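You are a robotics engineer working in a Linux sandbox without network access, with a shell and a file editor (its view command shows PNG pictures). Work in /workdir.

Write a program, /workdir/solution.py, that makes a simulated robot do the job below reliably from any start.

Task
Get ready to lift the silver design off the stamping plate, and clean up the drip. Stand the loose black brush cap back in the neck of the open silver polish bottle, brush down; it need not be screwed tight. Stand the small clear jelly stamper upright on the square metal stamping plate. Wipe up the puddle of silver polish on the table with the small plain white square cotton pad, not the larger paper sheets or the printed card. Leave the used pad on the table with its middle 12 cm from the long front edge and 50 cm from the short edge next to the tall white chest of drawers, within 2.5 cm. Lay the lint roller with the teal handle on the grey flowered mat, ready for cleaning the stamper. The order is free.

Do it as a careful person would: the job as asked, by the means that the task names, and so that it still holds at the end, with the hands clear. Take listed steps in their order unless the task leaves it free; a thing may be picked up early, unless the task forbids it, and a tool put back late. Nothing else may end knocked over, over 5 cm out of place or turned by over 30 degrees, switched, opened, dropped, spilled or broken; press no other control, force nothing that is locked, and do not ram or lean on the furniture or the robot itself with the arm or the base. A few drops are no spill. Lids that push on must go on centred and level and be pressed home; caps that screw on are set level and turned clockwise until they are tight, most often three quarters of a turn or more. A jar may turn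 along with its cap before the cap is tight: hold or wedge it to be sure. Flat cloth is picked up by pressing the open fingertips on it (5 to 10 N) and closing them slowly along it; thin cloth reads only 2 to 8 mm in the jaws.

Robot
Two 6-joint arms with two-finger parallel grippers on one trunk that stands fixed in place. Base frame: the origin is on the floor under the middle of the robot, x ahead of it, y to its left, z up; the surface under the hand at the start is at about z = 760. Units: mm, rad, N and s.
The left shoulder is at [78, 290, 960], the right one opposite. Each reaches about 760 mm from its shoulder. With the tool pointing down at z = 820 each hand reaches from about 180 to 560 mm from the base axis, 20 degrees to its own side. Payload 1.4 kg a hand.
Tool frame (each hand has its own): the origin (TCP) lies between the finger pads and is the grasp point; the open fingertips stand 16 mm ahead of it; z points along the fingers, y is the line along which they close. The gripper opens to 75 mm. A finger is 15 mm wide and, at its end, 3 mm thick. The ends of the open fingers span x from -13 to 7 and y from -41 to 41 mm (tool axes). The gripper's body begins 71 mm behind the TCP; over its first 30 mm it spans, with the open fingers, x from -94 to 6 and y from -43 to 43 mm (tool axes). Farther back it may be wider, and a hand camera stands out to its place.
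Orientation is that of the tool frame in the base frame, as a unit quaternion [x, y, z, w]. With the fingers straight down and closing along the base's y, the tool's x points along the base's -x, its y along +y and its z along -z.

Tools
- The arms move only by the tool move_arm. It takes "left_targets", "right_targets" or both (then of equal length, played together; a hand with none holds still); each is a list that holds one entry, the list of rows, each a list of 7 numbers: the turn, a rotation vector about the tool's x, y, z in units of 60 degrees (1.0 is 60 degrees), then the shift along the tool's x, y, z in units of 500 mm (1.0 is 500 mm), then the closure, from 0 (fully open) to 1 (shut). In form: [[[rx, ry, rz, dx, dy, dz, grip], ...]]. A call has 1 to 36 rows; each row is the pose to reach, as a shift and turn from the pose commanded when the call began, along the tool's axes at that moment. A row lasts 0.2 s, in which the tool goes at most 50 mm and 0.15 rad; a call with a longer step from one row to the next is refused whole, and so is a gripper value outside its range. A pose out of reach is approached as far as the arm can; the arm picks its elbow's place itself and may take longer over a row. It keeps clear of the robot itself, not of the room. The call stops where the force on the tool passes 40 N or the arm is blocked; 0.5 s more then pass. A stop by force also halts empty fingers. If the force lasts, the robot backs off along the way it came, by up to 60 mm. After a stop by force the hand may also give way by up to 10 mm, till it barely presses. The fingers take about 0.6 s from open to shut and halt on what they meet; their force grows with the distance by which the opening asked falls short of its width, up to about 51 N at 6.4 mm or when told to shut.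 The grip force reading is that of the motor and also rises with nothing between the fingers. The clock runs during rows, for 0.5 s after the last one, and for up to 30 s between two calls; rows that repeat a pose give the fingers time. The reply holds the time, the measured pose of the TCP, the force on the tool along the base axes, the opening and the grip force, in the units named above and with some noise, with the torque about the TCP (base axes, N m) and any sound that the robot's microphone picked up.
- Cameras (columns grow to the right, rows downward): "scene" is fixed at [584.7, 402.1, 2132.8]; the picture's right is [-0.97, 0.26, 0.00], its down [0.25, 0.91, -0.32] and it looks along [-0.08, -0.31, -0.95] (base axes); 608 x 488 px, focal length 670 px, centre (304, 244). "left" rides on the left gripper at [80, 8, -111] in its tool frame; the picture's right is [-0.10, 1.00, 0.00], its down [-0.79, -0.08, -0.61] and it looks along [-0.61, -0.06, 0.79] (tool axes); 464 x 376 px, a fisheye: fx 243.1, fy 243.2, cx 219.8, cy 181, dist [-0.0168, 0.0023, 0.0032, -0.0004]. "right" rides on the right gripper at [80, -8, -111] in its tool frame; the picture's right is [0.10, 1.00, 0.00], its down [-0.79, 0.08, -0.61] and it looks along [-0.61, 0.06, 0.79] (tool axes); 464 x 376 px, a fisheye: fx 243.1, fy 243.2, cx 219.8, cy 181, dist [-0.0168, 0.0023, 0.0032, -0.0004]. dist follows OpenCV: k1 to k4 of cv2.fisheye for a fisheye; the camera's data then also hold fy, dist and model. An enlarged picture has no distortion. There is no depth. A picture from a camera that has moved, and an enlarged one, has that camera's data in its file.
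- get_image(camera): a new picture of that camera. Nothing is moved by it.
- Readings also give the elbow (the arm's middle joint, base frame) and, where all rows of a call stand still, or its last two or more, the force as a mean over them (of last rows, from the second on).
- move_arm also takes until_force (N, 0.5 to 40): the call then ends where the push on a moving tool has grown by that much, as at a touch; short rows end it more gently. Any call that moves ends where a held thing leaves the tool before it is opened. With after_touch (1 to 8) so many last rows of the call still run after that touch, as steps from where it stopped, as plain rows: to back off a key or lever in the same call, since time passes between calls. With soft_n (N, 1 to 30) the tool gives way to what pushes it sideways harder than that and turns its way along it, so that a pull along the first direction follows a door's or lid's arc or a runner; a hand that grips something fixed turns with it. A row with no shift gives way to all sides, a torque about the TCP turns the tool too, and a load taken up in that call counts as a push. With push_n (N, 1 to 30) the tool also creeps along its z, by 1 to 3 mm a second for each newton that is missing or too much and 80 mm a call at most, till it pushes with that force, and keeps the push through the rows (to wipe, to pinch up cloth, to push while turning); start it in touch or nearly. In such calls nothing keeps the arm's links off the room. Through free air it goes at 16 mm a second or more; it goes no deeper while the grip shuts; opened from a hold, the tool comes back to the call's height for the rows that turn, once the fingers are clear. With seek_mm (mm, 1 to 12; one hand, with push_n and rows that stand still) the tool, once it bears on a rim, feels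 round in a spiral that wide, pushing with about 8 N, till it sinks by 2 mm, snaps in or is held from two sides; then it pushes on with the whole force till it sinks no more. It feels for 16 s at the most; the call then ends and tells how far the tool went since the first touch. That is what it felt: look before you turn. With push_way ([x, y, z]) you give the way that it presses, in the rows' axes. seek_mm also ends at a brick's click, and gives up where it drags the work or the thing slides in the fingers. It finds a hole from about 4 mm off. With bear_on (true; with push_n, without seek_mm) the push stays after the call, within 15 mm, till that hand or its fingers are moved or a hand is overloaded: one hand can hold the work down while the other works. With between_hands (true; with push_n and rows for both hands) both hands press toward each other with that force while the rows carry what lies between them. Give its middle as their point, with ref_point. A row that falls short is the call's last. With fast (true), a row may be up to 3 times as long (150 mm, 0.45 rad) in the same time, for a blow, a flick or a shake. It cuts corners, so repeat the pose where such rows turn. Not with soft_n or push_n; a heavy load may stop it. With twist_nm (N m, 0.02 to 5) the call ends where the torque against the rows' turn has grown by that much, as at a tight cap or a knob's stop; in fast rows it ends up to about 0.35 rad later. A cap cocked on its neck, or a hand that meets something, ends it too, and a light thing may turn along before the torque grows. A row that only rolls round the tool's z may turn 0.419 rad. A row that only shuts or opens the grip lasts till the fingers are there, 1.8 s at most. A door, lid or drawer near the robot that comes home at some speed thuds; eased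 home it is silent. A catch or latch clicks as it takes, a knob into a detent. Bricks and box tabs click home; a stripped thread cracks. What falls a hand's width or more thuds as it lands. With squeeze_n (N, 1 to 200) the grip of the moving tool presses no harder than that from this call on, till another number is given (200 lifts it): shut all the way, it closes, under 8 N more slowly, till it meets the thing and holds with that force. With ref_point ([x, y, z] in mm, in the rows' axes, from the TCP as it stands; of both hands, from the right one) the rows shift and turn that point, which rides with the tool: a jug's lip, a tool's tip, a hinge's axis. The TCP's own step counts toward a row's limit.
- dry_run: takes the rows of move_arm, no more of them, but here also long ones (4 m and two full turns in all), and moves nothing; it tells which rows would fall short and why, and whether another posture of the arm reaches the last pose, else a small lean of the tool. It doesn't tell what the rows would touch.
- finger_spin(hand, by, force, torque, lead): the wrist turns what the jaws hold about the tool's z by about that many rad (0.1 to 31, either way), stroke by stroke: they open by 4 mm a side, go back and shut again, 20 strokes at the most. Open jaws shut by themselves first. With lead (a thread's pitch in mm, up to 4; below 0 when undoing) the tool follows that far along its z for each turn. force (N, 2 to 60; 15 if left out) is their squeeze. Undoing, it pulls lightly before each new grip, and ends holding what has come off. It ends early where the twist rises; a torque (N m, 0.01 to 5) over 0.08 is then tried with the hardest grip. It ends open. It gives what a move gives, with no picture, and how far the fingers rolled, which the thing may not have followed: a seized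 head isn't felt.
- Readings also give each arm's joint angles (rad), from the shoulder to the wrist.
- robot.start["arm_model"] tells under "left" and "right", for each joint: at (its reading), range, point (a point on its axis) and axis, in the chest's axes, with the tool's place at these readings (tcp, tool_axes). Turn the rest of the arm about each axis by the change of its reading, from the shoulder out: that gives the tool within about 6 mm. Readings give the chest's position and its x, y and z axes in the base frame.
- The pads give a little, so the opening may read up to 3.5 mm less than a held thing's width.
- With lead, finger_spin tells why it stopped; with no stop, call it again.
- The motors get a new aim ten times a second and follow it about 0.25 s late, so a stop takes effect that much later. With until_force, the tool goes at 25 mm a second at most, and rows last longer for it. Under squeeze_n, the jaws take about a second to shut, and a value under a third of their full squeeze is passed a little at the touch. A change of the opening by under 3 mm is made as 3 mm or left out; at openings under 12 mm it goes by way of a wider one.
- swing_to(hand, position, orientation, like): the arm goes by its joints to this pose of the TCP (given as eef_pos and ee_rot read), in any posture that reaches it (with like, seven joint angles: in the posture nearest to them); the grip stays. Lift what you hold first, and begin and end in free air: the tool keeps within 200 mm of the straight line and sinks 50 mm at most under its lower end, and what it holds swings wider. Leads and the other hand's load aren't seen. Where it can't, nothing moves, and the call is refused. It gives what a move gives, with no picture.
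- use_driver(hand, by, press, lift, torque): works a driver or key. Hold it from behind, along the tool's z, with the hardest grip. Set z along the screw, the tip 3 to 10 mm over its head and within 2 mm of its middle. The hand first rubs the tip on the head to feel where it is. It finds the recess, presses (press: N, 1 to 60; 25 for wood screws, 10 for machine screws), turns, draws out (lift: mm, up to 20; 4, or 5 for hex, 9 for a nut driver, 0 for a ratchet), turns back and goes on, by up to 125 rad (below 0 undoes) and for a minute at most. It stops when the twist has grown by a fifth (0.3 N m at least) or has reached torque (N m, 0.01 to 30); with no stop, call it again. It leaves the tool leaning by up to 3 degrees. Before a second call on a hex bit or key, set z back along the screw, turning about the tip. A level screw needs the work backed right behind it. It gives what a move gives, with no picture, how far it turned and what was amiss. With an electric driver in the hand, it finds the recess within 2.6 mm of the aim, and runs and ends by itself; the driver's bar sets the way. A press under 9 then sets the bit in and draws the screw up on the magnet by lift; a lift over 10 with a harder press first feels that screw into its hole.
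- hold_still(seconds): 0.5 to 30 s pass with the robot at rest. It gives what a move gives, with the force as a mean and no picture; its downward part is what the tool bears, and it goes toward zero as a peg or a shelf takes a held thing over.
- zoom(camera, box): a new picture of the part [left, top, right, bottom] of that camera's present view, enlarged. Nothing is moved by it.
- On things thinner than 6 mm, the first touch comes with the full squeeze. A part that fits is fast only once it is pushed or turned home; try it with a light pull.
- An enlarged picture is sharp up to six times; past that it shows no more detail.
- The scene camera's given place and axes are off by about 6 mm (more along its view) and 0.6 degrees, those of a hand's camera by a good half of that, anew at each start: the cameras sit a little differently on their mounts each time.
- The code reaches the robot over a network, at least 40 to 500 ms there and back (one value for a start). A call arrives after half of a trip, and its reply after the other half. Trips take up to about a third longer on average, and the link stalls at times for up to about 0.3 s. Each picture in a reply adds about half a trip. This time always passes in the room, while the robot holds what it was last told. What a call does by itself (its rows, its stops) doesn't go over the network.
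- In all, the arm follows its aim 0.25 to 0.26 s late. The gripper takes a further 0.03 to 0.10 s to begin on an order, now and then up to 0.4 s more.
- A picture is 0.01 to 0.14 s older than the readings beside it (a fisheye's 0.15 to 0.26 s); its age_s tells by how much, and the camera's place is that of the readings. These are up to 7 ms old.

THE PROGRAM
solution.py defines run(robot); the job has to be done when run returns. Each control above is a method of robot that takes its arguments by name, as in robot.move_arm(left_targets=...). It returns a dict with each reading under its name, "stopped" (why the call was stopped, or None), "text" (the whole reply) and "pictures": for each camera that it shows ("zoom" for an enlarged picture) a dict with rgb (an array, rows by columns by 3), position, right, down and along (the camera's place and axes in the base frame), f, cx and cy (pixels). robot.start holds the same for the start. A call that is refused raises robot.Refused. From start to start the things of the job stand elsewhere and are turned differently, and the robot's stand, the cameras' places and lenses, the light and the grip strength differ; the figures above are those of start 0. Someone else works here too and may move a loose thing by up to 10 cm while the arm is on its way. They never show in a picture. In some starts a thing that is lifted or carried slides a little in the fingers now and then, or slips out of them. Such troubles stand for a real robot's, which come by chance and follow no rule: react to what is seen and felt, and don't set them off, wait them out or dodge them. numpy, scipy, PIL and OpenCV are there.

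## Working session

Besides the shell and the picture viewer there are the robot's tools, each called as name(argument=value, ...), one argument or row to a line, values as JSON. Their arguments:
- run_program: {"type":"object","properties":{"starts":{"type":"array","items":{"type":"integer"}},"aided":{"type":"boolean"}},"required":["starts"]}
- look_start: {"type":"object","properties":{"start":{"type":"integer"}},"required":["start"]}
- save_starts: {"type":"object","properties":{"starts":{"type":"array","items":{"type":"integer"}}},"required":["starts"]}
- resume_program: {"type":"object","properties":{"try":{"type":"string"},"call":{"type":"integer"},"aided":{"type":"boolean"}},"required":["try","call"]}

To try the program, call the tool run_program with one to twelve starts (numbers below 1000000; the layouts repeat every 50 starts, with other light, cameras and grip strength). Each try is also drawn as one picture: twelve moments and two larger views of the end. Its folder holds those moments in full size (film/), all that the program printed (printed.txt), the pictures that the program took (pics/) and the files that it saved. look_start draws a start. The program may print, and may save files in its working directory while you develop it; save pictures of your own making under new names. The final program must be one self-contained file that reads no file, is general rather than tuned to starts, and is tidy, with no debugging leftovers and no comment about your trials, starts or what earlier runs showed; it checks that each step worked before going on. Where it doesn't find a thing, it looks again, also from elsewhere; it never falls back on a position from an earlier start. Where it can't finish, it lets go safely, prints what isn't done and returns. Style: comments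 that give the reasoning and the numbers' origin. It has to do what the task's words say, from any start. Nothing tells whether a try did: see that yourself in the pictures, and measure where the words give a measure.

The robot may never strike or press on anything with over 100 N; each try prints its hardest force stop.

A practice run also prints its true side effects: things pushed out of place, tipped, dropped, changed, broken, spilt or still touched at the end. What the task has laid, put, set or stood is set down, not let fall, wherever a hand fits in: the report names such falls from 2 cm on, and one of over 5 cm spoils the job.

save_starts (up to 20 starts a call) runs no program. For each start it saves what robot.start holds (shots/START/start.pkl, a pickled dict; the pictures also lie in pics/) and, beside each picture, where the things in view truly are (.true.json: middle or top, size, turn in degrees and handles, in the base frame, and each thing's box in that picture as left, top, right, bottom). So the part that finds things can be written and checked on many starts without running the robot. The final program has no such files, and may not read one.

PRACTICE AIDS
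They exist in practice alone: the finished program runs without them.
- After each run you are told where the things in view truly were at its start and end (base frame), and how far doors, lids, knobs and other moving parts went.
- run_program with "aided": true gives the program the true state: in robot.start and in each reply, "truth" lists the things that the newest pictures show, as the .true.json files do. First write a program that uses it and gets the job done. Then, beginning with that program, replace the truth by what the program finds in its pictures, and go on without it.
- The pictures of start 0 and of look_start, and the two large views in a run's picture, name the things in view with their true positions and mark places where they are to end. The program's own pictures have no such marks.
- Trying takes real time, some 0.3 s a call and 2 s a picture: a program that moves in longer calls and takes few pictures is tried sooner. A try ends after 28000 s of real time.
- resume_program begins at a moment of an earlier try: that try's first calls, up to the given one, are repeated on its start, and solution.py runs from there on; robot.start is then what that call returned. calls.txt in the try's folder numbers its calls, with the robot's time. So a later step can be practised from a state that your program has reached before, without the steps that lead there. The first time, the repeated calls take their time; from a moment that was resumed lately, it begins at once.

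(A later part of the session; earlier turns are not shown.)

```bash
cd /workdir; cat src/g_errand.py src/h_job.py
```

```text
# ---------------------------------------------------------------- moving a thing

def frame(x):
    """The origin (on the floor) and axes of a thing at a place."""
    return lifted(x, 0.0), turn(2, x[..., 2] if x.shape[-1] > 2 else 0 * x[..., 0])


def compose(outer, inner):
    return outer[0] + (outer[1] @ inner[0][..., None])[..., 0], outer[1] @ inner[1]


def pick_out(arrays, index):
    return tuple(a[index] for a in arrays)


def sight(arm, shape, x, reach):
    """A thing's place as the hand camera shows it, within reach mm of x."""
    points = np.concatenate(shape.lines(x, arm.camera().C))
    view = arm.enlarged(points, 10 + 2 * reach) if shape.radius < 20 else arm.picture()
    x, score = max((shape.fit(view, x, r) for r in {min(reach, 3), reach}), key=lambda fit: fit[1])
    if score < shape.least_close * (1 if reach > 3 else 0.75):  # a narrow search has fewer look-alikes
        raise Trouble(f"{shape.name} is not where it was")
    return x


class Errand:
    """Takes a thing from its place to a goal, with the arm and the grip that suit both ends.

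    A grip is a pose of the tool in the thing's own frame, a goal is a place for that frame; grips()
    and goals() give many of each, with their costs. BALLS is the thing's shape in its frame.
    """

    PLUMB = 10.0  # the last part of the way down, which has to be vertical
    PARTING = 50.0  # the opening for letting go; the hand sways by some millimetres as it rises
    SLIDE = 18.0  # how far the thing may slide between the pads and still be held
    DOUBT = (0.05, 0.05, 0.08, 0.1)  # against a slide across, between and along the line of sight, and a turn

    def __init__(self, arms, survey):
        self.survey, self.x = survey, survey[self.SHAPE]
        self.obstacles = survey.obstacles(without=self.SHAPE)
        self.targets, self.holding = self.goals(), False
        options = []
        for arm in arms:
            *grips, cost = self.grips(arm)
            picks = compose(frame(self.x), grips)
            cost = cost + stretch(arm, *picks)
            ok = np.isfinite(cost)
            cost[ok] += crowding(arm, *pick_out(picks, ok), self.OPENING, self.obstacles)
            best = np.argsort(cost)[:min(np.isfinite(cost).sum(), 400000 // max(len(self.targets[2]), 400))]
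            options.append((*self.pair(arm, pick_out(grips, best), cost[best], frame(self.x)), arm))
        self.cost, self.grip, self.goal, self.arm = min(options, key=lambda option: option[0])
        if not np.isfinite(self.cost):
            raise Trouble(f"neither arm can take {self.SHAPE.name} to its place")

    def pair(self, arm, grips, cost, start):
        """The cheapest grip and goal, after their cost. Less turning of the joints is better."""
        *goals, extra = self.targets
        if not len(cost) or not len(extra):
            return np.inf, None, None
        i, j = combinations(np.arange(len(cost)), np.arange(len(extra)))
        places = compose(pick_out(goals, j), pick_out(grips, i))
        way = arm.solve(*places)[0] - arm.solve(*compose(start, grips))[0][i]
        cost = cost[i] + extra[j] + stretch(arm, *places, self.PLUMB) + 0.06 * (way ** 2).sum(-1)
        total, k = cheapest(cost, lambda k: crowding(arm, *pick_out(places, k), self.PARTING, self.obstacles,
                                                     self.PLUMB))
        return total, pick_out(grips, i[k]), pick_out(goals, j[k])

    def run(self):
        self.base = frame(self.x)  # the frame over which the hand is
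        self.take()
        self.carry()
        self.deliver()

    def over(self, height):
        p, R = compose(self.base, self.grip)
        return raised(self.arm, p, height), R

    def come_over(self):
        arm = self.arm
        arm.swing([arm.aside(300, 400, 0.5), arm.solve(*self.over(130))[0], arm.solve(*self.over(70))[0]],
                  opening=self.OPENING)
        arm.locate()

    def take(self):
        arm = self.arm
        self.come_over()
        for height, reach in ((35, 12), (16, 3)):
            self.x = sight(arm, self.SHAPE, self.x, reach)
            self.base = frame(self.x)
            arm.approach(*self.over(height))
        arm.settle(self.over(7)[0], (2, 4))
        arm.settle(self.over(0)[0], (3, 1.2))
        self.grasp()

    def grasp(self):
        arm = self.arm
        self.holding = True
        arm.jaws(0, squeeze_n=self.SQUEEZE)
        self.check_hold()
        arm.locate()
        (p, R), (aimed, axes) = arm.pose(), compose(self.base, self.grip)
        self.regrip((p - aimed) @ axes * [1, 0, 1], rotvec(axes.T @ R)[1])  # closing centres it in y

    def regrip(self, shift, angle):
        """Notes that the tool has shifted on the thing, and turned about the line between its pads."""
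        p, R = self.grip
        self.grip = p + R @ shift, R @ turn(1, angle)

    def check_hold(self):
        if not self.WIDTH[0] < self.arm.width() < self.WIDTH[1]:
            raise Trouble(f"{self.SHAPE.name} is not in the fingers as it should be")

    def outline(self, eye):
        return self.SHAPE.lines(0 * self.x, eye)

    def misleading(self, turns):
        """For turns in the fingers, whether the outline would fit the picture for a wrong reason."""
        return False

    def look_at_grip(self, *others):
        """Follows a slide or turn between the pads. Returns the picture, which also shows others."""
        self.check_hold()
        arm, (p, R), eye = self.arm, self.grip, self.arm.mount[0]
        lines = [(line - p) @ R for line in self.outline(p + R @ eye)]
        here, axes = arm.pose()
        points = np.concatenate([here + np.concatenate(lines) @ axes.T, *others])
        view = arm.enlarged(points, 22) if np.ptp(arm.camera().pixels(points), axis=0).max() < 200 else arm.picture()
        along = unit(-eye * [1, 0, 1])
        ways = np.array([np.cross([0, 1, 0], along), [0, 1, 0], along])

        def score(v):  # faint outlines have look-alikes, so a change has to fit clearly better
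            moved = [line @ turn(1, -v[:, 3]) + (v[:, :3] @ ways)[:, None] for line in lines]
            change = (v / [2.0, 0.7, 2.0, 0.06]) ** 2
            return edges.score(moved) - (change / (1 + change)) @ self.DOUBT - self.misleading(v[:, 3])

        slip = np.zeros(4)
        for blur, reach, step, halvings in ((0.6, [self.SLIDE, 0, self.SLIDE, 0.6], [0.7, 1, 3, 0.03], 0),
                                            (0.2, [0.8, 0.8, 3, 0.03], [0.2, 0.2, 1, 0.01], 2)):
            edges = Edges(view.placed(*arm.mount), max(1.2, blur * view.f[0] / 140))  # blur is in mm
            slip, quality = search(score, slip, reach, step, halvings)
        if quality > 0.8 * self.SHAPE.least_close:  # the fingers hide a part
            self.regrip(-turn(1, -slip[3]) @ (slip[:3] @ ways), -slip[3])
        return view

    def travel(self, base):
        """Carries the thing to over another frame, as low as is clear, so that a slip does no harm."""
        arm, (p, R) = self.arm, self.grip
        load = np.column_stack([(self.BALLS[:, :3] - p) @ R, self.BALLS[:, 3]])
        balls = np.vstack([hand_shape(arm, self.WIDTH[1]), load])
        ends = [compose(b, self.grip) for b in (self.base, base)]
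        heights = (26, 33, 42, 52, 65, 80, 100, 130)
        ways = [[arm.solve(raised(arm, p, height), R)[0] for p, R in ends] for height in heights]
        poses = [arm.true_pose(np.linspace(*q, 40)) for q in ways]  # the arm hangs some 8 mm below these
        gaps = np.array([clearance(balls, p - 8 * UP, R, self.obstacles + [TABLE]).min() for p, R in poses])
        k = np.argmax(gaps > min(7, gaps.max() - 1))
        arm.rise(max(self.over(heights[k])[0][2] - arm.pose()[0][2], 10))
        self.check_hold()
        self.base = base
        arm.swing(ways[k][1:], step=25)
        arm.locate()

    def carry(self):
        for _ in range(3):
            self.travel((self.goal[0] + (self.PLUMB - 10) * UP, self.goal[1]))
            before = self.grip
            self.look_at_grip()
            if np.linalg.norm(rotvec(before[1].T @ self.grip[1])) < 0.12:
                return
            cost, _, goal = self.pair(self.arm, [a[None] for a in self.grip], np.zeros(1), self.base)
            if not np.isfinite(cost):
                break
            self.goal = goal
        raise Trouble(f"{self.SHAPE.name} has turned in the fingers")

    def deliver(self):
        self.set_down()

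    def set_down(self):
        """Lowers the thing till it is aimed 2 mm into what it stands on; the soft arm takes that up.

        A hand that stays higher than that twice has met the ground early.
        """
        self.arm.approach(*self.over(12))
        self.look_at_grip()
        self.arm.settle(self.over(6)[0], (3, 4), 5)
        for _ in range(2):
            if self.arm.nudge(self.over(-2)[0])[2] < 3:
                break
        self.let_go()

    def let_go(self):
        self.arm.jaws(self.PARTING)
        self.holding = False

    def release(self):
        """Puts back what is still in the fingers."""
        if self.holding:
            self.PARTING = self.OPENING
            with contextlib.suppress(Trouble):
                self.travel(frame(self.x))
                self.set_down()
        if self.holding:
            self.let_go()


def rod(places, radii, z):
    return np.array([(s, 0, z, r) for s, r in np.broadcast(places, radii)], float)


def upright_grips(z):
    """Grips round a standing thing at a height.

    The hand reaches farthest with the pads' ends, and leaning till its camera is just over the mat.
    """
    azimuth, lean, short = combinations(np.radians(np.arange(0, 360, 7.5)), np.radians(np.r_[-50:60:5, 60, 62:68]),
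                                        [0.0, 7.0, 11.0, 14.0, 16.0, 18.0])
    R = leaning(azimuth, lean)
    return z * UP - short[:, None] * (R[..., 2] - UP / 5), R, lean ** 2 + (short / 8) ** 2


class BottleErrand(Errand):
    """Moves the bottle, open or capped, without turning it; wish gives a cost for places on the mat."""

    OPENING, SQUEEZE, WIDTH = 48.0, 20, (21, 31)
    BALLS = np.array([(0, 0, z, radius) for z, radius in ((775, 15), (787, 15), (806, 10), (826, 10))], float)

    def __init__(self, arms, survey, shape, wish):
        self.SHAPE, self.wish = shape, wish
        super().__init__(arms, survey)

    def grips(self, arm):
        return upright_grips(782.0)

    def look_at_grip(self):
        """Glass shows too faintly to follow a slide; the soft arm takes one up as it sets the bottle down."""
        self.check_hold()

    def goals(self):
        places = grid(at_height(self.survey.mat.centre, 0), MAT_HALF, 4.0, self.survey.mat.yaw).reshape(-1, 3)
        room = self.survey.bare_mat(self.SHAPE)(places) - self.SHAPE.radius
        way = np.linalg.norm(places[:, :2] - self.x, axis=1)
        cost = np.where(room > 5, self.wish(places[:, :2]) + way / 100 + 3 * np.exp(-room / 20), np.inf)
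        best = np.argsort(cost)[:400]
        return places[best], turn(2, np.zeros(len(best))), cost[best]


class StamperErrand(Errand):
    SHAPE, OPENING, SQUEEZE, WIDTH = STAMPER, 50.0, 20, (25, 37)
    BALLS = np.array([(0, 0, z, 18) for z in (775, 789, 803)], float)

    def grips(self, arm):
        """By its widest part, which is above its middle, so that it hangs upright."""
        return upright_grips(801.0)

    def goals(self):
        yaw = np.radians(np.arange(0, 360, 7.5))
        return np.tile(at_height(self.survey[PLATE], PLATE.z - MAT_Z), (len(yaw), 1)), turn(2, yaw), 0 * yaw

    def deliver(self):
        plate = sight(self.arm, PLATE, self.survey[PLATE], 3)
        self.base = at_height(plate, self.base[0][2]), self.base[1]
        self.set_down()


class RollerErrand(Errand):
    SHAPE, OPENING, SQUEEZE, WIDTH, PARTING = ROLLER, 44.0, 40, (10, 26), 44.0
    BALLS = np.vstack([rod(np.arange(-96, 0, 12), 11, ROLLER.z), rod(np.arange(10, 97, 12), 23, ROLLER.z)])

    def grips(self, arm):
        """By the handle, near to the roll, which is the heavy end, and as deep as the table allows.

        A rolled hand's lower finger rises as it closes, so that may begin right on the table.
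        """
        way, place, pitch, roll = combinations([1.0, -1.0], np.arange(-28.0, -71, -14),
                                               np.radians(np.arange(40, 151, 5)), np.radians(np.arange(-40, 41, 10)))
        R = turn(2, np.arccos(way)) @ grasp_axes(heading(0.0), -UP, pitch, roll)
        inward = unit(R[..., 2] * [0, 1, 1])
        tips = (FINGER[2:4] + [0, self.OPENING / 2 + 3, 0]) * [[[1, 1, 1]], [[1, -1, 1]]]
        lowest = (R[:, 2] @ tips.reshape(-1, 3).T).min(1)
        depth = (ROLLER.z + lowest - TABLE_Z - 4.5 + 8 * np.abs(np.sin(roll))) / np.cos(roll)
        p = place[:, None] * heading(0.0) + ROLLER.z * UP + depth[:, None] * inward
        cost = (place / 70) ** 2 + (pitch - 1.6) ** 2 + (roll / 0.3) ** 2
        hand, (sheets, handle) = hand_shape(arm, self.WIDTH[0]), ROLLER.blocks(np.zeros(3))
        gap = np.minimum(clearance(hand, p, R, [sheets]), clearance(hand[hand[:, 2] < -50], p, R, [handle]))
        return p, R, np.where(gap > 3.5, cost + (gap < 6), np.inf)

    def outline(self, eye):
        """The hand hides the end that is not on its camera's side."""
        lines = super().outline(eye)
        return lines[3:6] if self.grip[1][0, 0] > 0 else lines[:3]

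    def goals(self):
        """Places with the roll on the bare mat, the roomier the better.

        The handle is held off the ground by the roll, so at need it may jut over a sheet or the edge.
        """
        mat = self.survey.mat
        x, y, yaw = combinations(*(np.arange(-h, h, 8.0) for h in MAT_HALF), np.radians(np.arange(0, 360, 7.5)))
        origin = at_height(mat.centre, MAT_Z - TABLE_Z) + np.stack([x, y, 0 * x], -1) @ turn(2, mat.yaw).T
        points = origin[:, None] + self.BALLS[:, :1] * heading(yaw)[:, None]
        room = self.survey.bare_mat(ROLLER)(points) - self.BALLS[:, 3]
        ok = (room[:, self.BALLS[:, 0] > 0].min(1) > 7) & self.survey.on_mat(points, -15).all(1)
        ok[ok] = clearance(self.BALLS, origin[ok], turn(2, yaw[ok]), self.obstacles) > 8
        return origin[ok], turn(2, yaw[ok]), 4 * np.exp(-np.maximum(room[ok].min(1), -3) / 10)


class CapErrand(Errand):
    SHAPE, OPENING, SQUEEZE, WIDTH, PLUMB, SLIDE = CAP, 28.0, 20, (12, 19), 46.0, 10.0
    DOUBT = (0.05, 0.05, 0.15, 0.25)  # its mouth shows against the bottle's many rings
    BALLS = np.vstack([rod([-10, 0, 10], 9, CAP.z), rod(np.arange(18, 44, 5), 3, CAP.z)])
    TOP = np.array([-CAP.radius, 0, CAP.z])
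    lean = None  # once it is let go, how far its top is off the bottle's axis

    def grips(self, arm):
        """Slantwise from behind its top, so that the same grip can also hold it upright.

        The fingertips' corner comes 24 mm from the cap's mouth and 3.5 mm over the mat.
        """
        pitch, roll = combinations(np.radians(np.arange(40, 61, 2.0)), np.radians(np.arange(-20, 21, 2.5)))
< truncated lines 322-556 >
...)
            if np.linalg.norm(here[:2] - self.x[:2]) > 14:  # the fingers have slid toward its edge
                self.release()
                self.press()
        if np.linalg.norm(stop - self.x[:2]) > within + 10:
            raise Trouble("the pad does not follow the fingers")

    def clings(self, pressed):
        """Whether the pad has come up with the fingers, wholly or by an edge; flat, it scores over 0.45."""
        view = self.arm.picture()
        held, flat = PAD.fit(view.placed(pressed.C, pressed.R), self.x, 5)[1], PAD.fit(view, self.x, 10)[1]
        return flat < max(held, 0.4)

    def release(self):
        """Takes the sideways pull off, lest the hand flick the pad, and lifts.

        A wet pad can cling to the fingertips; then they are spread farther before the next lift.
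        """
        arm = self.arm
        for opening in (32, 50, OPEN) if self.pressing else ():
            p, R = arm.forward(arm.joints())
            arm.play(arm.rows([arm.inverse(at_height(p, arm.aim[0][2]), R)[0]], 8))
            arm.jaws(opening)
            pressed = arm.camera()
            for _ in range(4):  # the aim has crept down by an unknown way
                if arm.camera().C[2] < pressed.C[2] + 14:
                    arm.glide(arm.pose()[0] + 18 * UP, 4)
            arm.locate()
            if not self.clings(pressed):
                break
            arm.glide(self.over(2)[0], 4)
        if self.pressing:
            arm.rise(30)
            arm.swing([arm.inverse(*arm.aim)[0]])
        self.pressing = False


# ---------------------------------------------------------------- the job

class Job:
    """Looks, does the first step that is still open, and looks again, till all are done."""

    TRIES = 6
    FROM_FRONT, FROM_SIDE = 120.0, 500.0  # the pad's place
    # From where the right hand sees an edge of the table and the mat: x and y from the mat, z, lean.
    FRONT_VIEWS = (-300, -360, 1000, 0), (-300, -400, 1000, 0), (-300, -400, 1030, 0.15)
    SIDE_VIEWS = (-230, -430, 1000, 0.15), (-260, -480, 1020, 0.2), (-230, -470, 980, 0.1), (-140, -420, 1010, 0.15)

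    def __init__(self, robot):
        self.robot = robot
        self.arms = [Arm(robot, side) for side in ("right", "left")]
        for arm in self.arms:
            for y in (470, 400, 330):  # over the plain table the fingers' outlines are clear
                arm.swing([arm.aside(300, y, 0.6)])
                if arm.find_fingers():
                    break
        centre, yaw = thrice(lambda: find_mat(SceneCamera(robot, 0.0).picture(), np.array([600, 0, MAT_Z]), 84))
        facing = -yaw  # the mat's long side runs along the table's front
        self.robot_stand = robot_stand(facing)
        for arm in self.arms:
            arm.face(facing)
            arm.park()
        self.mat = thrice(lambda: Mat(SceneCamera(robot, facing), turn(2, facing) @ centre))
        for arm in self.arms:
            self.calibrate(arm)
        self.survey = self.pad_goal = self.lean = self.bottle_home = None
        self.left = {}
        self.roller_laid, self.wipes = False, 0

    def calibrate(self, arm):
        """Sees the mat in postures as different as those that the steps will need."""
        arm.mat = self.mat
        near = unit((arm.shoulder - self.mat.centre) * [1, 1, 0])
        for short, z, lean, roll in ((160, 900, 0.25, 0), (85, 880, 0.55, 1.5), (85, 880, 0.55, -1.5),
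                                     (50, 880, 0.75, 0)):
            arm.swing([arm.toward(at_height(self.mat.centre + short * near, z), lean, roll)])
            arm.locate()
        arm.park()

    # -- finding

    def other_plans(self):
        yield self.survey.around()
        yield from self.hand_plans(0.6)

    def hand_plans(self, step):
        """The parts of the table that each hand can get over."""
        for arm in self.arms[::-1]:
            plans = []
            for x, y, lean in ((-290, 380, 0), (-290, 130, 0), (-130, 100, 0.35), (-130, 300, 0.35)):
                arm.swing([arm.toward(at_height(self.mat.centre + [x, -arm.sign * y, 0], 960), lean)], opening=OPEN)
                view, (p, R) = arm.locate() or arm.picture(), arm.pose()
                plans.append(Plan([view], at_height(p + 250 * R[:, 2], MAT_Z), (190, 190), step))
            arm.park()
            yield from plans

    def need(self, *shapes):
        plans = self.other_plans()
        while missing := [shape for shape in shapes if self.survey[shape] is None]:
            plan = next(plans, None)
            if plan is None:
                raise Trouble(f"{missing[0].name} is nowhere to be seen")
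            for shape in missing:
                self.survey.seek(shape, plan)

    def edge_by_hand(self, poses, *rays):
        """A table's edge as the right hand sees it, best from where it also sees the mat and thus knows its place.

        A robot that stands at a slant does not get to all of those places; at need it looks from where it parks.
        """
        arm, edge = self.arms[0], None
        try:
            for dx, dy, z, lean in poses:
                p = at_height(self.mat.centre + [dx, dy, 0], z)
                if not 180 < arm.range(p) < 560:
                    continue
                arm.swing([arm.aside(300, 400, 0.5), arm.solve(p, leaning(-0.4, lean))[0]], opening=OPEN)
                self.robot.hold_still(seconds=0.5)
                picture = arm.picture()
                located = self.mat.locate(picture, 12) or self.mat.locate(picture, 36)
                seen = table_edge(located or picture, *rays)
                edge = seen or edge
                if seen and located:
                    break
        finally:
            arm.park()
        edge = edge or table_edge(arm.picture(), *rays) or table_edge(self.mat.scene.picture(), *rays)
        if edge is None:
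            raise Trouble("the table's edge is not to be seen")
        return edge

    def find_pad_goal(self):
        """Measures from the table's edges. The chest of drawers is at its right end.

        That end is mostly beyond the scene camera's picture, and the robot's stand may hide the front edge.
        """
        if self.pad_goal is None:
            start, back = at_height(self.mat.centre + [-200, 0, 0], TABLE_Z), heading(np.pi)
            front, out = (table_edge(self.mat.scene.picture(), start - [0, 100, 0], back, 400, 160)
                          or self.edge_by_hand(self.FRONT_VIEWS, start - [0, 550, 0], back, 150, 80))
            right = np.cross(UP, out)
            start = front - 160 * out + ((start - front) @ right + 480) * right
            side, _ = self.edge_by_hand(self.SIDE_VIEWS, start, right, 150, 30)
            self.pad_goal = (front - self.FROM_FRONT * out + ((side - front) @ right - self.FROM_SIDE) * right)[:2]
        return self.pad_goal

    # -- the steps, and how each is seen to be done

    def perform(self, action):
        try:
            action.run()
        finally:
            with contextlib.suppress(Trouble):
                action.release()
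            action.arm.withdraw()

    def look(self):
        stands = self.survey.stands if self.survey else []
        self.survey = thrice(lambda: Survey(self.mat, self.robot_stand, self.left, stands))

    def cap_is_in(self):
        return self.survey[CAPPED] is not None and np.linalg.norm(self.lean) < STRAIGHT

    def fetch_bottle(self, arm):
        """Brings it well within an arm's reach, and clear of the 190 mm that a hand needs behind the stamper."""
        others = [x[:2] for x in (self.survey[STAMPER], self.survey[PLATE]) if x is not None]

        def wish(x):
            near = sum(np.maximum(190 - np.linalg.norm(x - other, axis=-1), 0) ** 2 for other in others)
            return np.maximum(arm.range(x) - 540, 0) ** 2 / 100 + near / 400

        fetch = BottleErrand(self.arms, self.survey, BOTTLE, wish)
        if self.bottle_home is None:
            self.bottle_home = fetch.x
        self.perform(fetch)
        self.look()

    def plan_cap(self):
        """An arm holds the cap upright up to 626 mm from its shoulder, and needs some of that to correct."""
        self.need(CAP, BOTTLE)
        with contextlib.suppress(Trouble):
            action = CapErrand(self.arms, self.survey)
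            if action.arm.range(self.survey[BOTTLE]) < 595:
                return action
        arm = min(self.arms, key=lambda arm: arm.range(self.survey[CAP]))
        if arm.range(self.survey[BOTTLE]) > 560:
            self.fetch_bottle(arm)
            self.need(CAP, BOTTLE)
        return CapErrand(self.arms, self.survey)

    def put_cap_in(self):
        apart = self.survey[CAP] is not None and self.survey[BOTTLE] is not None
        if self.lean is None or apart:
            action = self.plan_cap()
        else:
            action = CapPinch(self.arms, self.survey, self.left[CAPPED], self.lean)
        try:
            self.perform(action)
        finally:
            if action.lean is not None:
                self.left[CAPPED], self.lean = action.bottle, action.lean

    def bottle_is_back(self):
        """A bottle that was fetched stays till it has its cap."""
        return (self.bottle_home is None or not self.cap_is_in()
                or np.linalg.norm(self.survey[CAPPED] - self.bottle_home) < 25)

    def put_bottle_back(self):
        action = BottleErrand(self.arms, self.survey, CAPPED, lambda x: ((x - self.bottle_home) ** 2).sum(-1) / 25)
        self.perform(action)
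        self.left[CAPPED] = action.goal[0][:2]

    def stamper_stands(self):
        stamper, plate = self.survey[STAMPER], self.survey[PLATE]
        return stamper is not None and plate is not None and np.linalg.norm(stamper - plate[:2]) < 12

    def stand_stamper(self):
        self.need(STAMPER, PLATE)
        if not self.stamper_stands():
            self.left[STAMPER] = self.left[PLATE] = self.survey[PLATE]
            self.perform(StamperErrand(self.arms, self.survey))

    def roller_lies(self):
        """If it has slipped out over the mat, it is taken up again and laid down properly."""
        x = self.survey[ROLLER]
        return (self.roller_laid and x is not None
                and self.survey.on_mat(lifted(x, MAT_Z) + np.outer([-60, 95], heading(x[2])), 0).all())

    def lay_roller(self):
        self.need(ROLLER)
        if not self.roller_lies():
            self.roller_laid = False
            self.perform(RollerErrand(self.arms, self.survey))
            self.roller_laid = True

    def is_wiped(self):
        """The pad is full with about four fifths of the puddle's 1100 mm²; the rest can only be thinned out."""
        left = sum(map(len, self.survey.puddles(self.survey.wide)))
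        return self.wipes > 0 and left < (90 if self.wipes == 1 else 350)

    def find_puddle(self):
        for plan in itertools.chain([self.survey.wide], self.hand_plans(1.0)):
            for puddle in self.survey.puddles(plan):
                return puddle.mean(0)
        raise Trouble("the puddle is nowhere to be seen")

    def wipe(self):
        """Round the puddle, then through it in one straight stroke that goes on to the pad's place.

        What the pad cannot hold would be left as a bead where the stroke turns or ends; a long
        stroke rubs it out. The lane leaves room for half the puddle and half the pad's diagonal.
        """
        self.need(PAD)
        goal, middle = (*self.find_pad_goal(), 6), self.find_puddle()
        axes = -turn(2, self.mat.yaw)[:2, :2].T  # away from the mat, and to the right

        def stop(aside, along, within):
            return (*(middle[:2] + [aside, along] @ axes), within)

        def from_stand(stop):
            return self.robot_stand[0](np.array(stop))

        pad, place = ((np.array(p[:2]) - middle[:2]) @ axes.T for p in (self.survey[PAD], goal))
        lanes = [[stop(aside, along, 12) for along in (62, -62) if along < pad[1] + 30] for aside in (68, -68)]
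        lane = min(lanes, key=lambda lane: any(from_stand(stop) < 53 for stop in lane))  # the hand needs that
        slant = np.clip(place[0] / max(place[1], 1), -0.25, 0.25)
        strokes = [[stop(-62 * s, -62, 5), stop(far * s, far, 35), goal] for s, far in ((slant, 200), (0, 150))]
        strokes += [[stop(0, -62, 5), stop(0, far, 20)] for far in (200, 150, 100)]  # for the other arm to go on
        strokes.sort(key=lambda stroke: from_stand(stroke[1]) < 70)  # nearer, the stand hides the pad
        slide = PadSlide(self.arms, self.survey, [lane + stroke for stroke in strokes])
        to_come = len(slide.stops) - len(lane) - 1
        try:
            self.slide_pad(slide)
        finally:
            self.wipes += len(slide.stops) <= to_come

    def pad_lies(self):
        """Of the 25 mm allowed, 8 are kept for the errors of measuring."""
        pad = self.survey[PAD]
        return pad is not None and self.pad_goal is not None and np.linalg.norm(pad[:2] - self.pad_goal) < 17

    def leave_pad(self):
        """Where no arm reaches both the pad and its place, one brings it half way for the other."""
        self.need(PAD)
        goal = self.find_pad_goal()
        if not self.pad_lies():
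            half_way = (goal + self.survey[PAD][:2]) / 2
            self.slide_pad(PadSlide(self.arms, self.survey, [[(*goal, 6)], [(*half_way, 15)]]))

    def slide_pad(self, slide):
        try:
            self.perform(slide)
        finally:
            self.left[PAD] = slide.x

    def work(self):
        """Returns the steps that are not done. The cap is first, since it lies against the plate."""
        steps = {"stand the brush cap in the bottle": (self.cap_is_in, self.put_cap_in),
                 "stand the stamper on the plate": (self.stamper_stands, self.stand_stamper),
                 "put the bottle back where it stood": (self.bottle_is_back, self.put_bottle_back),
                 "lay the lint roller on the mat": (self.roller_lies, self.lay_roller),
                 "wipe up the puddle": (self.is_wiped, self.wipe),
                 "leave the pad at its place": (self.pad_lies, self.leave_pad)}
        tries = dict.fromkeys(steps, 0)
        while True:
            self.look()
            undone = [name for name, (done, _) in steps.items() if not done()]
            name = min(undone, key=lambda name: tries[name] // 2, default=None)  # after two tries, others go first
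            if name is None or tries[name] >= self.TRIES:
                return undone
            tries[name] += 1
            try:
                steps[name][1]()
            except (Trouble, self.robot.Refused, ValueError) as trouble:  # the last: a fit had nothing to go on
                print(f"Could not {name} this time: {trouble}")


def run(robot):
    try:
        undone = Job(robot).work()
    except (Trouble, robot.Refused, ValueError) as trouble:
        print(f"The job is not done: {trouble}")
        return
    print("Not done: " + "; ".join(undone) if undone else "All steps are done.")
```

```bash
cd /workdir; python -c "import dev;open('solution.py','w').write(dev.source())"; python lint.py | tail; wc -l solution.py; grep -n "TRIES" solution.py; cp -r src src_062; sed -n 318,490p src/g_errand.py
```

```text
local blocks x 887
local judge plan 931
local judge x 931
local lines eye 999
local find expected 1088
local misleading turns 1389
local grips arm 1504
local grips arm 1524
local grips arm 1587
2151 lines []
2150 solution.py
1869:    TRIES = 6
2135:            if name is None or tries[name] >= self.TRIES:

        The fingertips' corner comes 24 mm from the cap's mouth and 3.5 mm over the mat.
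        """
        pitch, roll = combinations(np.radians(np.arange(40, 61, 2.0)), np.radians(np.arange(-20, 21, 2.5)))
        R = grasp_axes(heading(0.0), -UP, pitch, roll)
        inward = np.cos(pitch)[:, None] * R[..., 0] + np.sin(pitch)[:, None] * R[..., 2]
        drop = (5.5 - 11 * np.abs(np.sin(roll))) / np.cos(roll)
        p = self.TOP + [CAP_LENGTH - 24, 0, 0] + drop[:, None] * inward - R @ FINGER[3]
        return p, R, (roll / 0.35) ** 2 + ((pitch - 0.95) / 0.25) ** 2

    def goals(self):
        yaw = np.radians(np.arange(0, 360, 3.0))
        Q = turn(2, yaw) @ turn(1, np.pi / 2)
        return at_height(self.survey[BOTTLE], SEATED_Z) - Q @ self.TOP, Q, 0 * yaw

    def outline(self, eye):
        """Held, the cap hides its stem from the camera, and its sides merge with the fingers."""
        axis = heading(0.0)
        return [arc(self.TOP + 0.8 * axis, axis, 8.0, eye, count=25),
                arc(self.TOP + CAP_LENGTH * axis, axis, CAP_RADIUS, eye, -1.2, 1.2, 25)]

    def misleading(self, turns):
        """With its top turned toward the camera, the arc of its mouth would fall on the top's ring."""
        return np.arccos(self.grip[1][0, 2]) - turns < 0.68

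    def point(self, s):
        """In tool axes, the point of the cap's axis that is s from its top."""
        return (self.TOP + [s, 0, 0] - self.grip[0]) @ self.grip[1]

    def where(self, s):
        """That point, from the middle of the bottle's rim."""
        p, R = self.arm.pose()
        return p + R @ self.point(s) - at_height(self.bottle, NECK_Z)

    def steer(self, s, height, off):
        """Moves that point to a height over the rim, and off its middle; returns the miss."""
        return self.arm.nudge(at_height(self.bottle + off, NECK_Z + height), self.point(s))

    def bottle_outline(self):
        return np.concatenate(NECK.lines(self.bottle, self.arm.camera().C))

    def follow_bottle(self, view, shape, reach):
        place, score = shape.fit(view, self.bottle, reach)
        if score > shape.least_close:
            self.bottle = place
        return score > shape.least_close

    def sight_bottle(self):
        """The neck shows between the fingers while the cap hangs beyond it and to the camera's side.

        Cap and neck are seen in one picture, so that the camera's own errors drop out.
        """
        arm = self.arm
        self.away = unit(self.bottle - arm.camera().C[:2])
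        R = arm.pose()[1]
        R = spin(np.cross(R @ (self.point(1) - self.point(0)), -UP)) @ R
        off = 9 * self.away + 5 * np.sign(arm.mount[0][1]) * R[:2, 1]
        arm.approach(at_height(self.bottle, NECK_Z + 24) - R @ self.point(BRUSH_END), R)  # upright where it is to go in
        for reach in (4, 8, 12):
            for _ in range(3):
                if np.linalg.norm(self.steer(BRUSH_END, 20, off)[:2]) < 2:
                    break
            if self.follow_bottle(self.look_at_grip(self.bottle_outline()), NECK, reach):
                return
        raise Trouble("the open bottle is not where it was")

    def hover(self, s, off=0.0):
        """Brings the brush's end, or the cap's mouth, to just over the rim. Either has 1.3 mm of play.

        The arm's steps scatter by about as much, so it takes several; it ends after a good one.
        They go down bit by bit, since the shoulder would lag by a centimetre if it had to reverse.
        Once the stem is in the neck, a wide step shifts the bottle, and the hand must not chase that far.
        """
        first = self.bottle
        for k, height in enumerate((17, 13, 10, 8, 7.5, 7, 6.5, 6, 5.5, 5, 4.5, 4, 4, 4, 4, 4, 4, 4)):
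            self.steer(s, np.clip(self.where(s)[2], 3, height), off)
            if s == CAP_LENGTH:
                view = self.look_at_grip(self.bottle_outline())
                self.follow_bottle(view, UnderCap(view), 3)
            x, y, z = self.where(s)
            centred = np.linalg.norm(np.subtract((x, y), off)) < 0.4 + 0.025 * k
            if z < -4 or (z < 9 and (centred or np.linalg.norm(self.bottle - first) > 8)):
                return

    def feed_brush(self):
        """Where it comes to rest on the rim, it is tried nearer and farther; the camera tells that worst."""
        for off in np.outer([0, 1.2, -1.2], self.away):
            self.hover(BRUSH_END, off)
            for _ in range(2):
                if self.steer(BRUSH_END, -6.5, off)[2] < 3.5:
                    break
            self.look_at_grip()
            if self.where(BRUSH_END)[2] < -3:
                return
            self.arm.rise(10)
            self.sight_bottle()
        raise Trouble("the brush does not find the bottle's neck")

    def look_at_lean(self):
        """In its place the cap stands straight. Caught on the rim, its top is 12 mm aside and 5 mm higher.

        The bottle may have shifted a little, so the cap's foot is fitted, too.
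        """
        top = arc(at_height(self.bottle, SEATED_Z), UP, 22, self.arm.camera().C)
        view = self.arm.enlarged(np.concatenate([top, self.bottle_outline()]))
        mm = view.f[0] / np.linalg.norm(at_height(self.bottle, SEATED_Z - 15) - view.C)  # in pixels

        def score(v):  # by length, since a foreshortened outline finds look-alikes; all of it has 110 mm
            foot, lean = self.bottle + v[:, :2], v[:, 2:]
            top = lifted(foot + lean, SEATED_Z + 5 * (np.linalg.norm(lean, axis=-1) > STRAIGHT))
            axis = unit(lifted(foot + lean / 8, NECK_Z) - top)
            mouth = top + CAP_LENGTH * axis
            lines = [arc(top + 0.8 * axis, axis, 8.0, view.C, count=17),
                     *flanks(top + 3 * axis, mouth, CAP_RADIUS, view.C, 11),
                     arc(mouth, axis, CAP_RADIUS, view.C, -1.2, 1.2, 11)]
            return edges.length(lines) / (110 * mm) - 0.004 * (v[:, :2] ** 2).sum(-1)

        found = np.zeros(4)
        for blur, reach, step in ((0.4, [4, 4, 16, 16], [1, 1, 0.7, 0.7]), (0.2, [1.5] * 4, [0.3] * 4)):
            edges = Edges(view, max(1.2, blur * mm))
            found, quality = search(score, found, reach, step)
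        if quality < 0.38:
            raise Trouble("the brush cap is not to be seen on the bottle")
        self.bottle, self.lean = self.bottle + found[:2], found[2:]

    def deliver(self):
        """Lets the cap go just over the rim, brush inside; it sinks the last centimetre by itself.

        Pushed down, it would catch on the rim and drag the bottle.
        """
        self.bottle = self.survey[BOTTLE]
        self.sight_bottle()
        self.feed_brush()
        self.hover(CAP_LENGTH)
        self.let_go()
        self.lean = 12 * self.away  # till it is seen to be straight
        self.look_at_lean()


class CapPinch(CapErrand):
    """Rights a cap that has caught on the rim. It leans to the side to which it is off, so the
    fingers close gently along that line; that slides it over the neck, and it drops home.
    """

    OPENING = 56.0

    def __init__(self, arms, survey, bottle, lean):
        self.bottle, self.lean, self.holding = bottle, lean, False
        azimuth, tilt = combinations(np.radians(np.arange(0, 360, 7.5)), np.radians(np.arange(0, 61, 7.5)))
        R = leaning(azimuth, tilt)
        p = at_height(-2 * unit(lean), SEATED_Z - 8) - R @ [-2, 0, 8]  # the pads' middle, 2 mm past the axis
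        poses = compose(frame(bottle), (p, R))
        cost = (heading(azimuth)[:, :2] @ unit(lean) / 0.2) ** 2 + (tilt - 0.4) ** 2
        cost = np.array([cost + stretch(arm, *poses) + crowding(arm, *poses, self.OPENING, survey.obstacles())
                         for arm in arms])
        which, k = np.unravel_index(cost.argmin(), cost.shape)
        self.cost, self.arm, self.grip = cost.min(), arms[which], (p[k], R[k])
        if not np.isfinite(self.cost):
            raise Trouble("neither arm can get at the leaning brush cap")

    def run(self):
        arm, self.base, planned = self.arm, frame(self.bottle), unit(self.lean)
        self.come_over()
        arm.approach(*self.over(35))
        self.look_at_lean()
        self.base = frame(self.bottle)
        if self.lean @ planned > STRAIGHT:
            arm.approach(*self.over(20))
            arm.settle(self.over(8)[0], (2, 4))
            arm.settle(self.over(0)[0], (1, 3), 5)
            arm.jaws(0, squeeze_n=3)
            arm.jaws(self.OPENING)
            self.look_at_lean()
```

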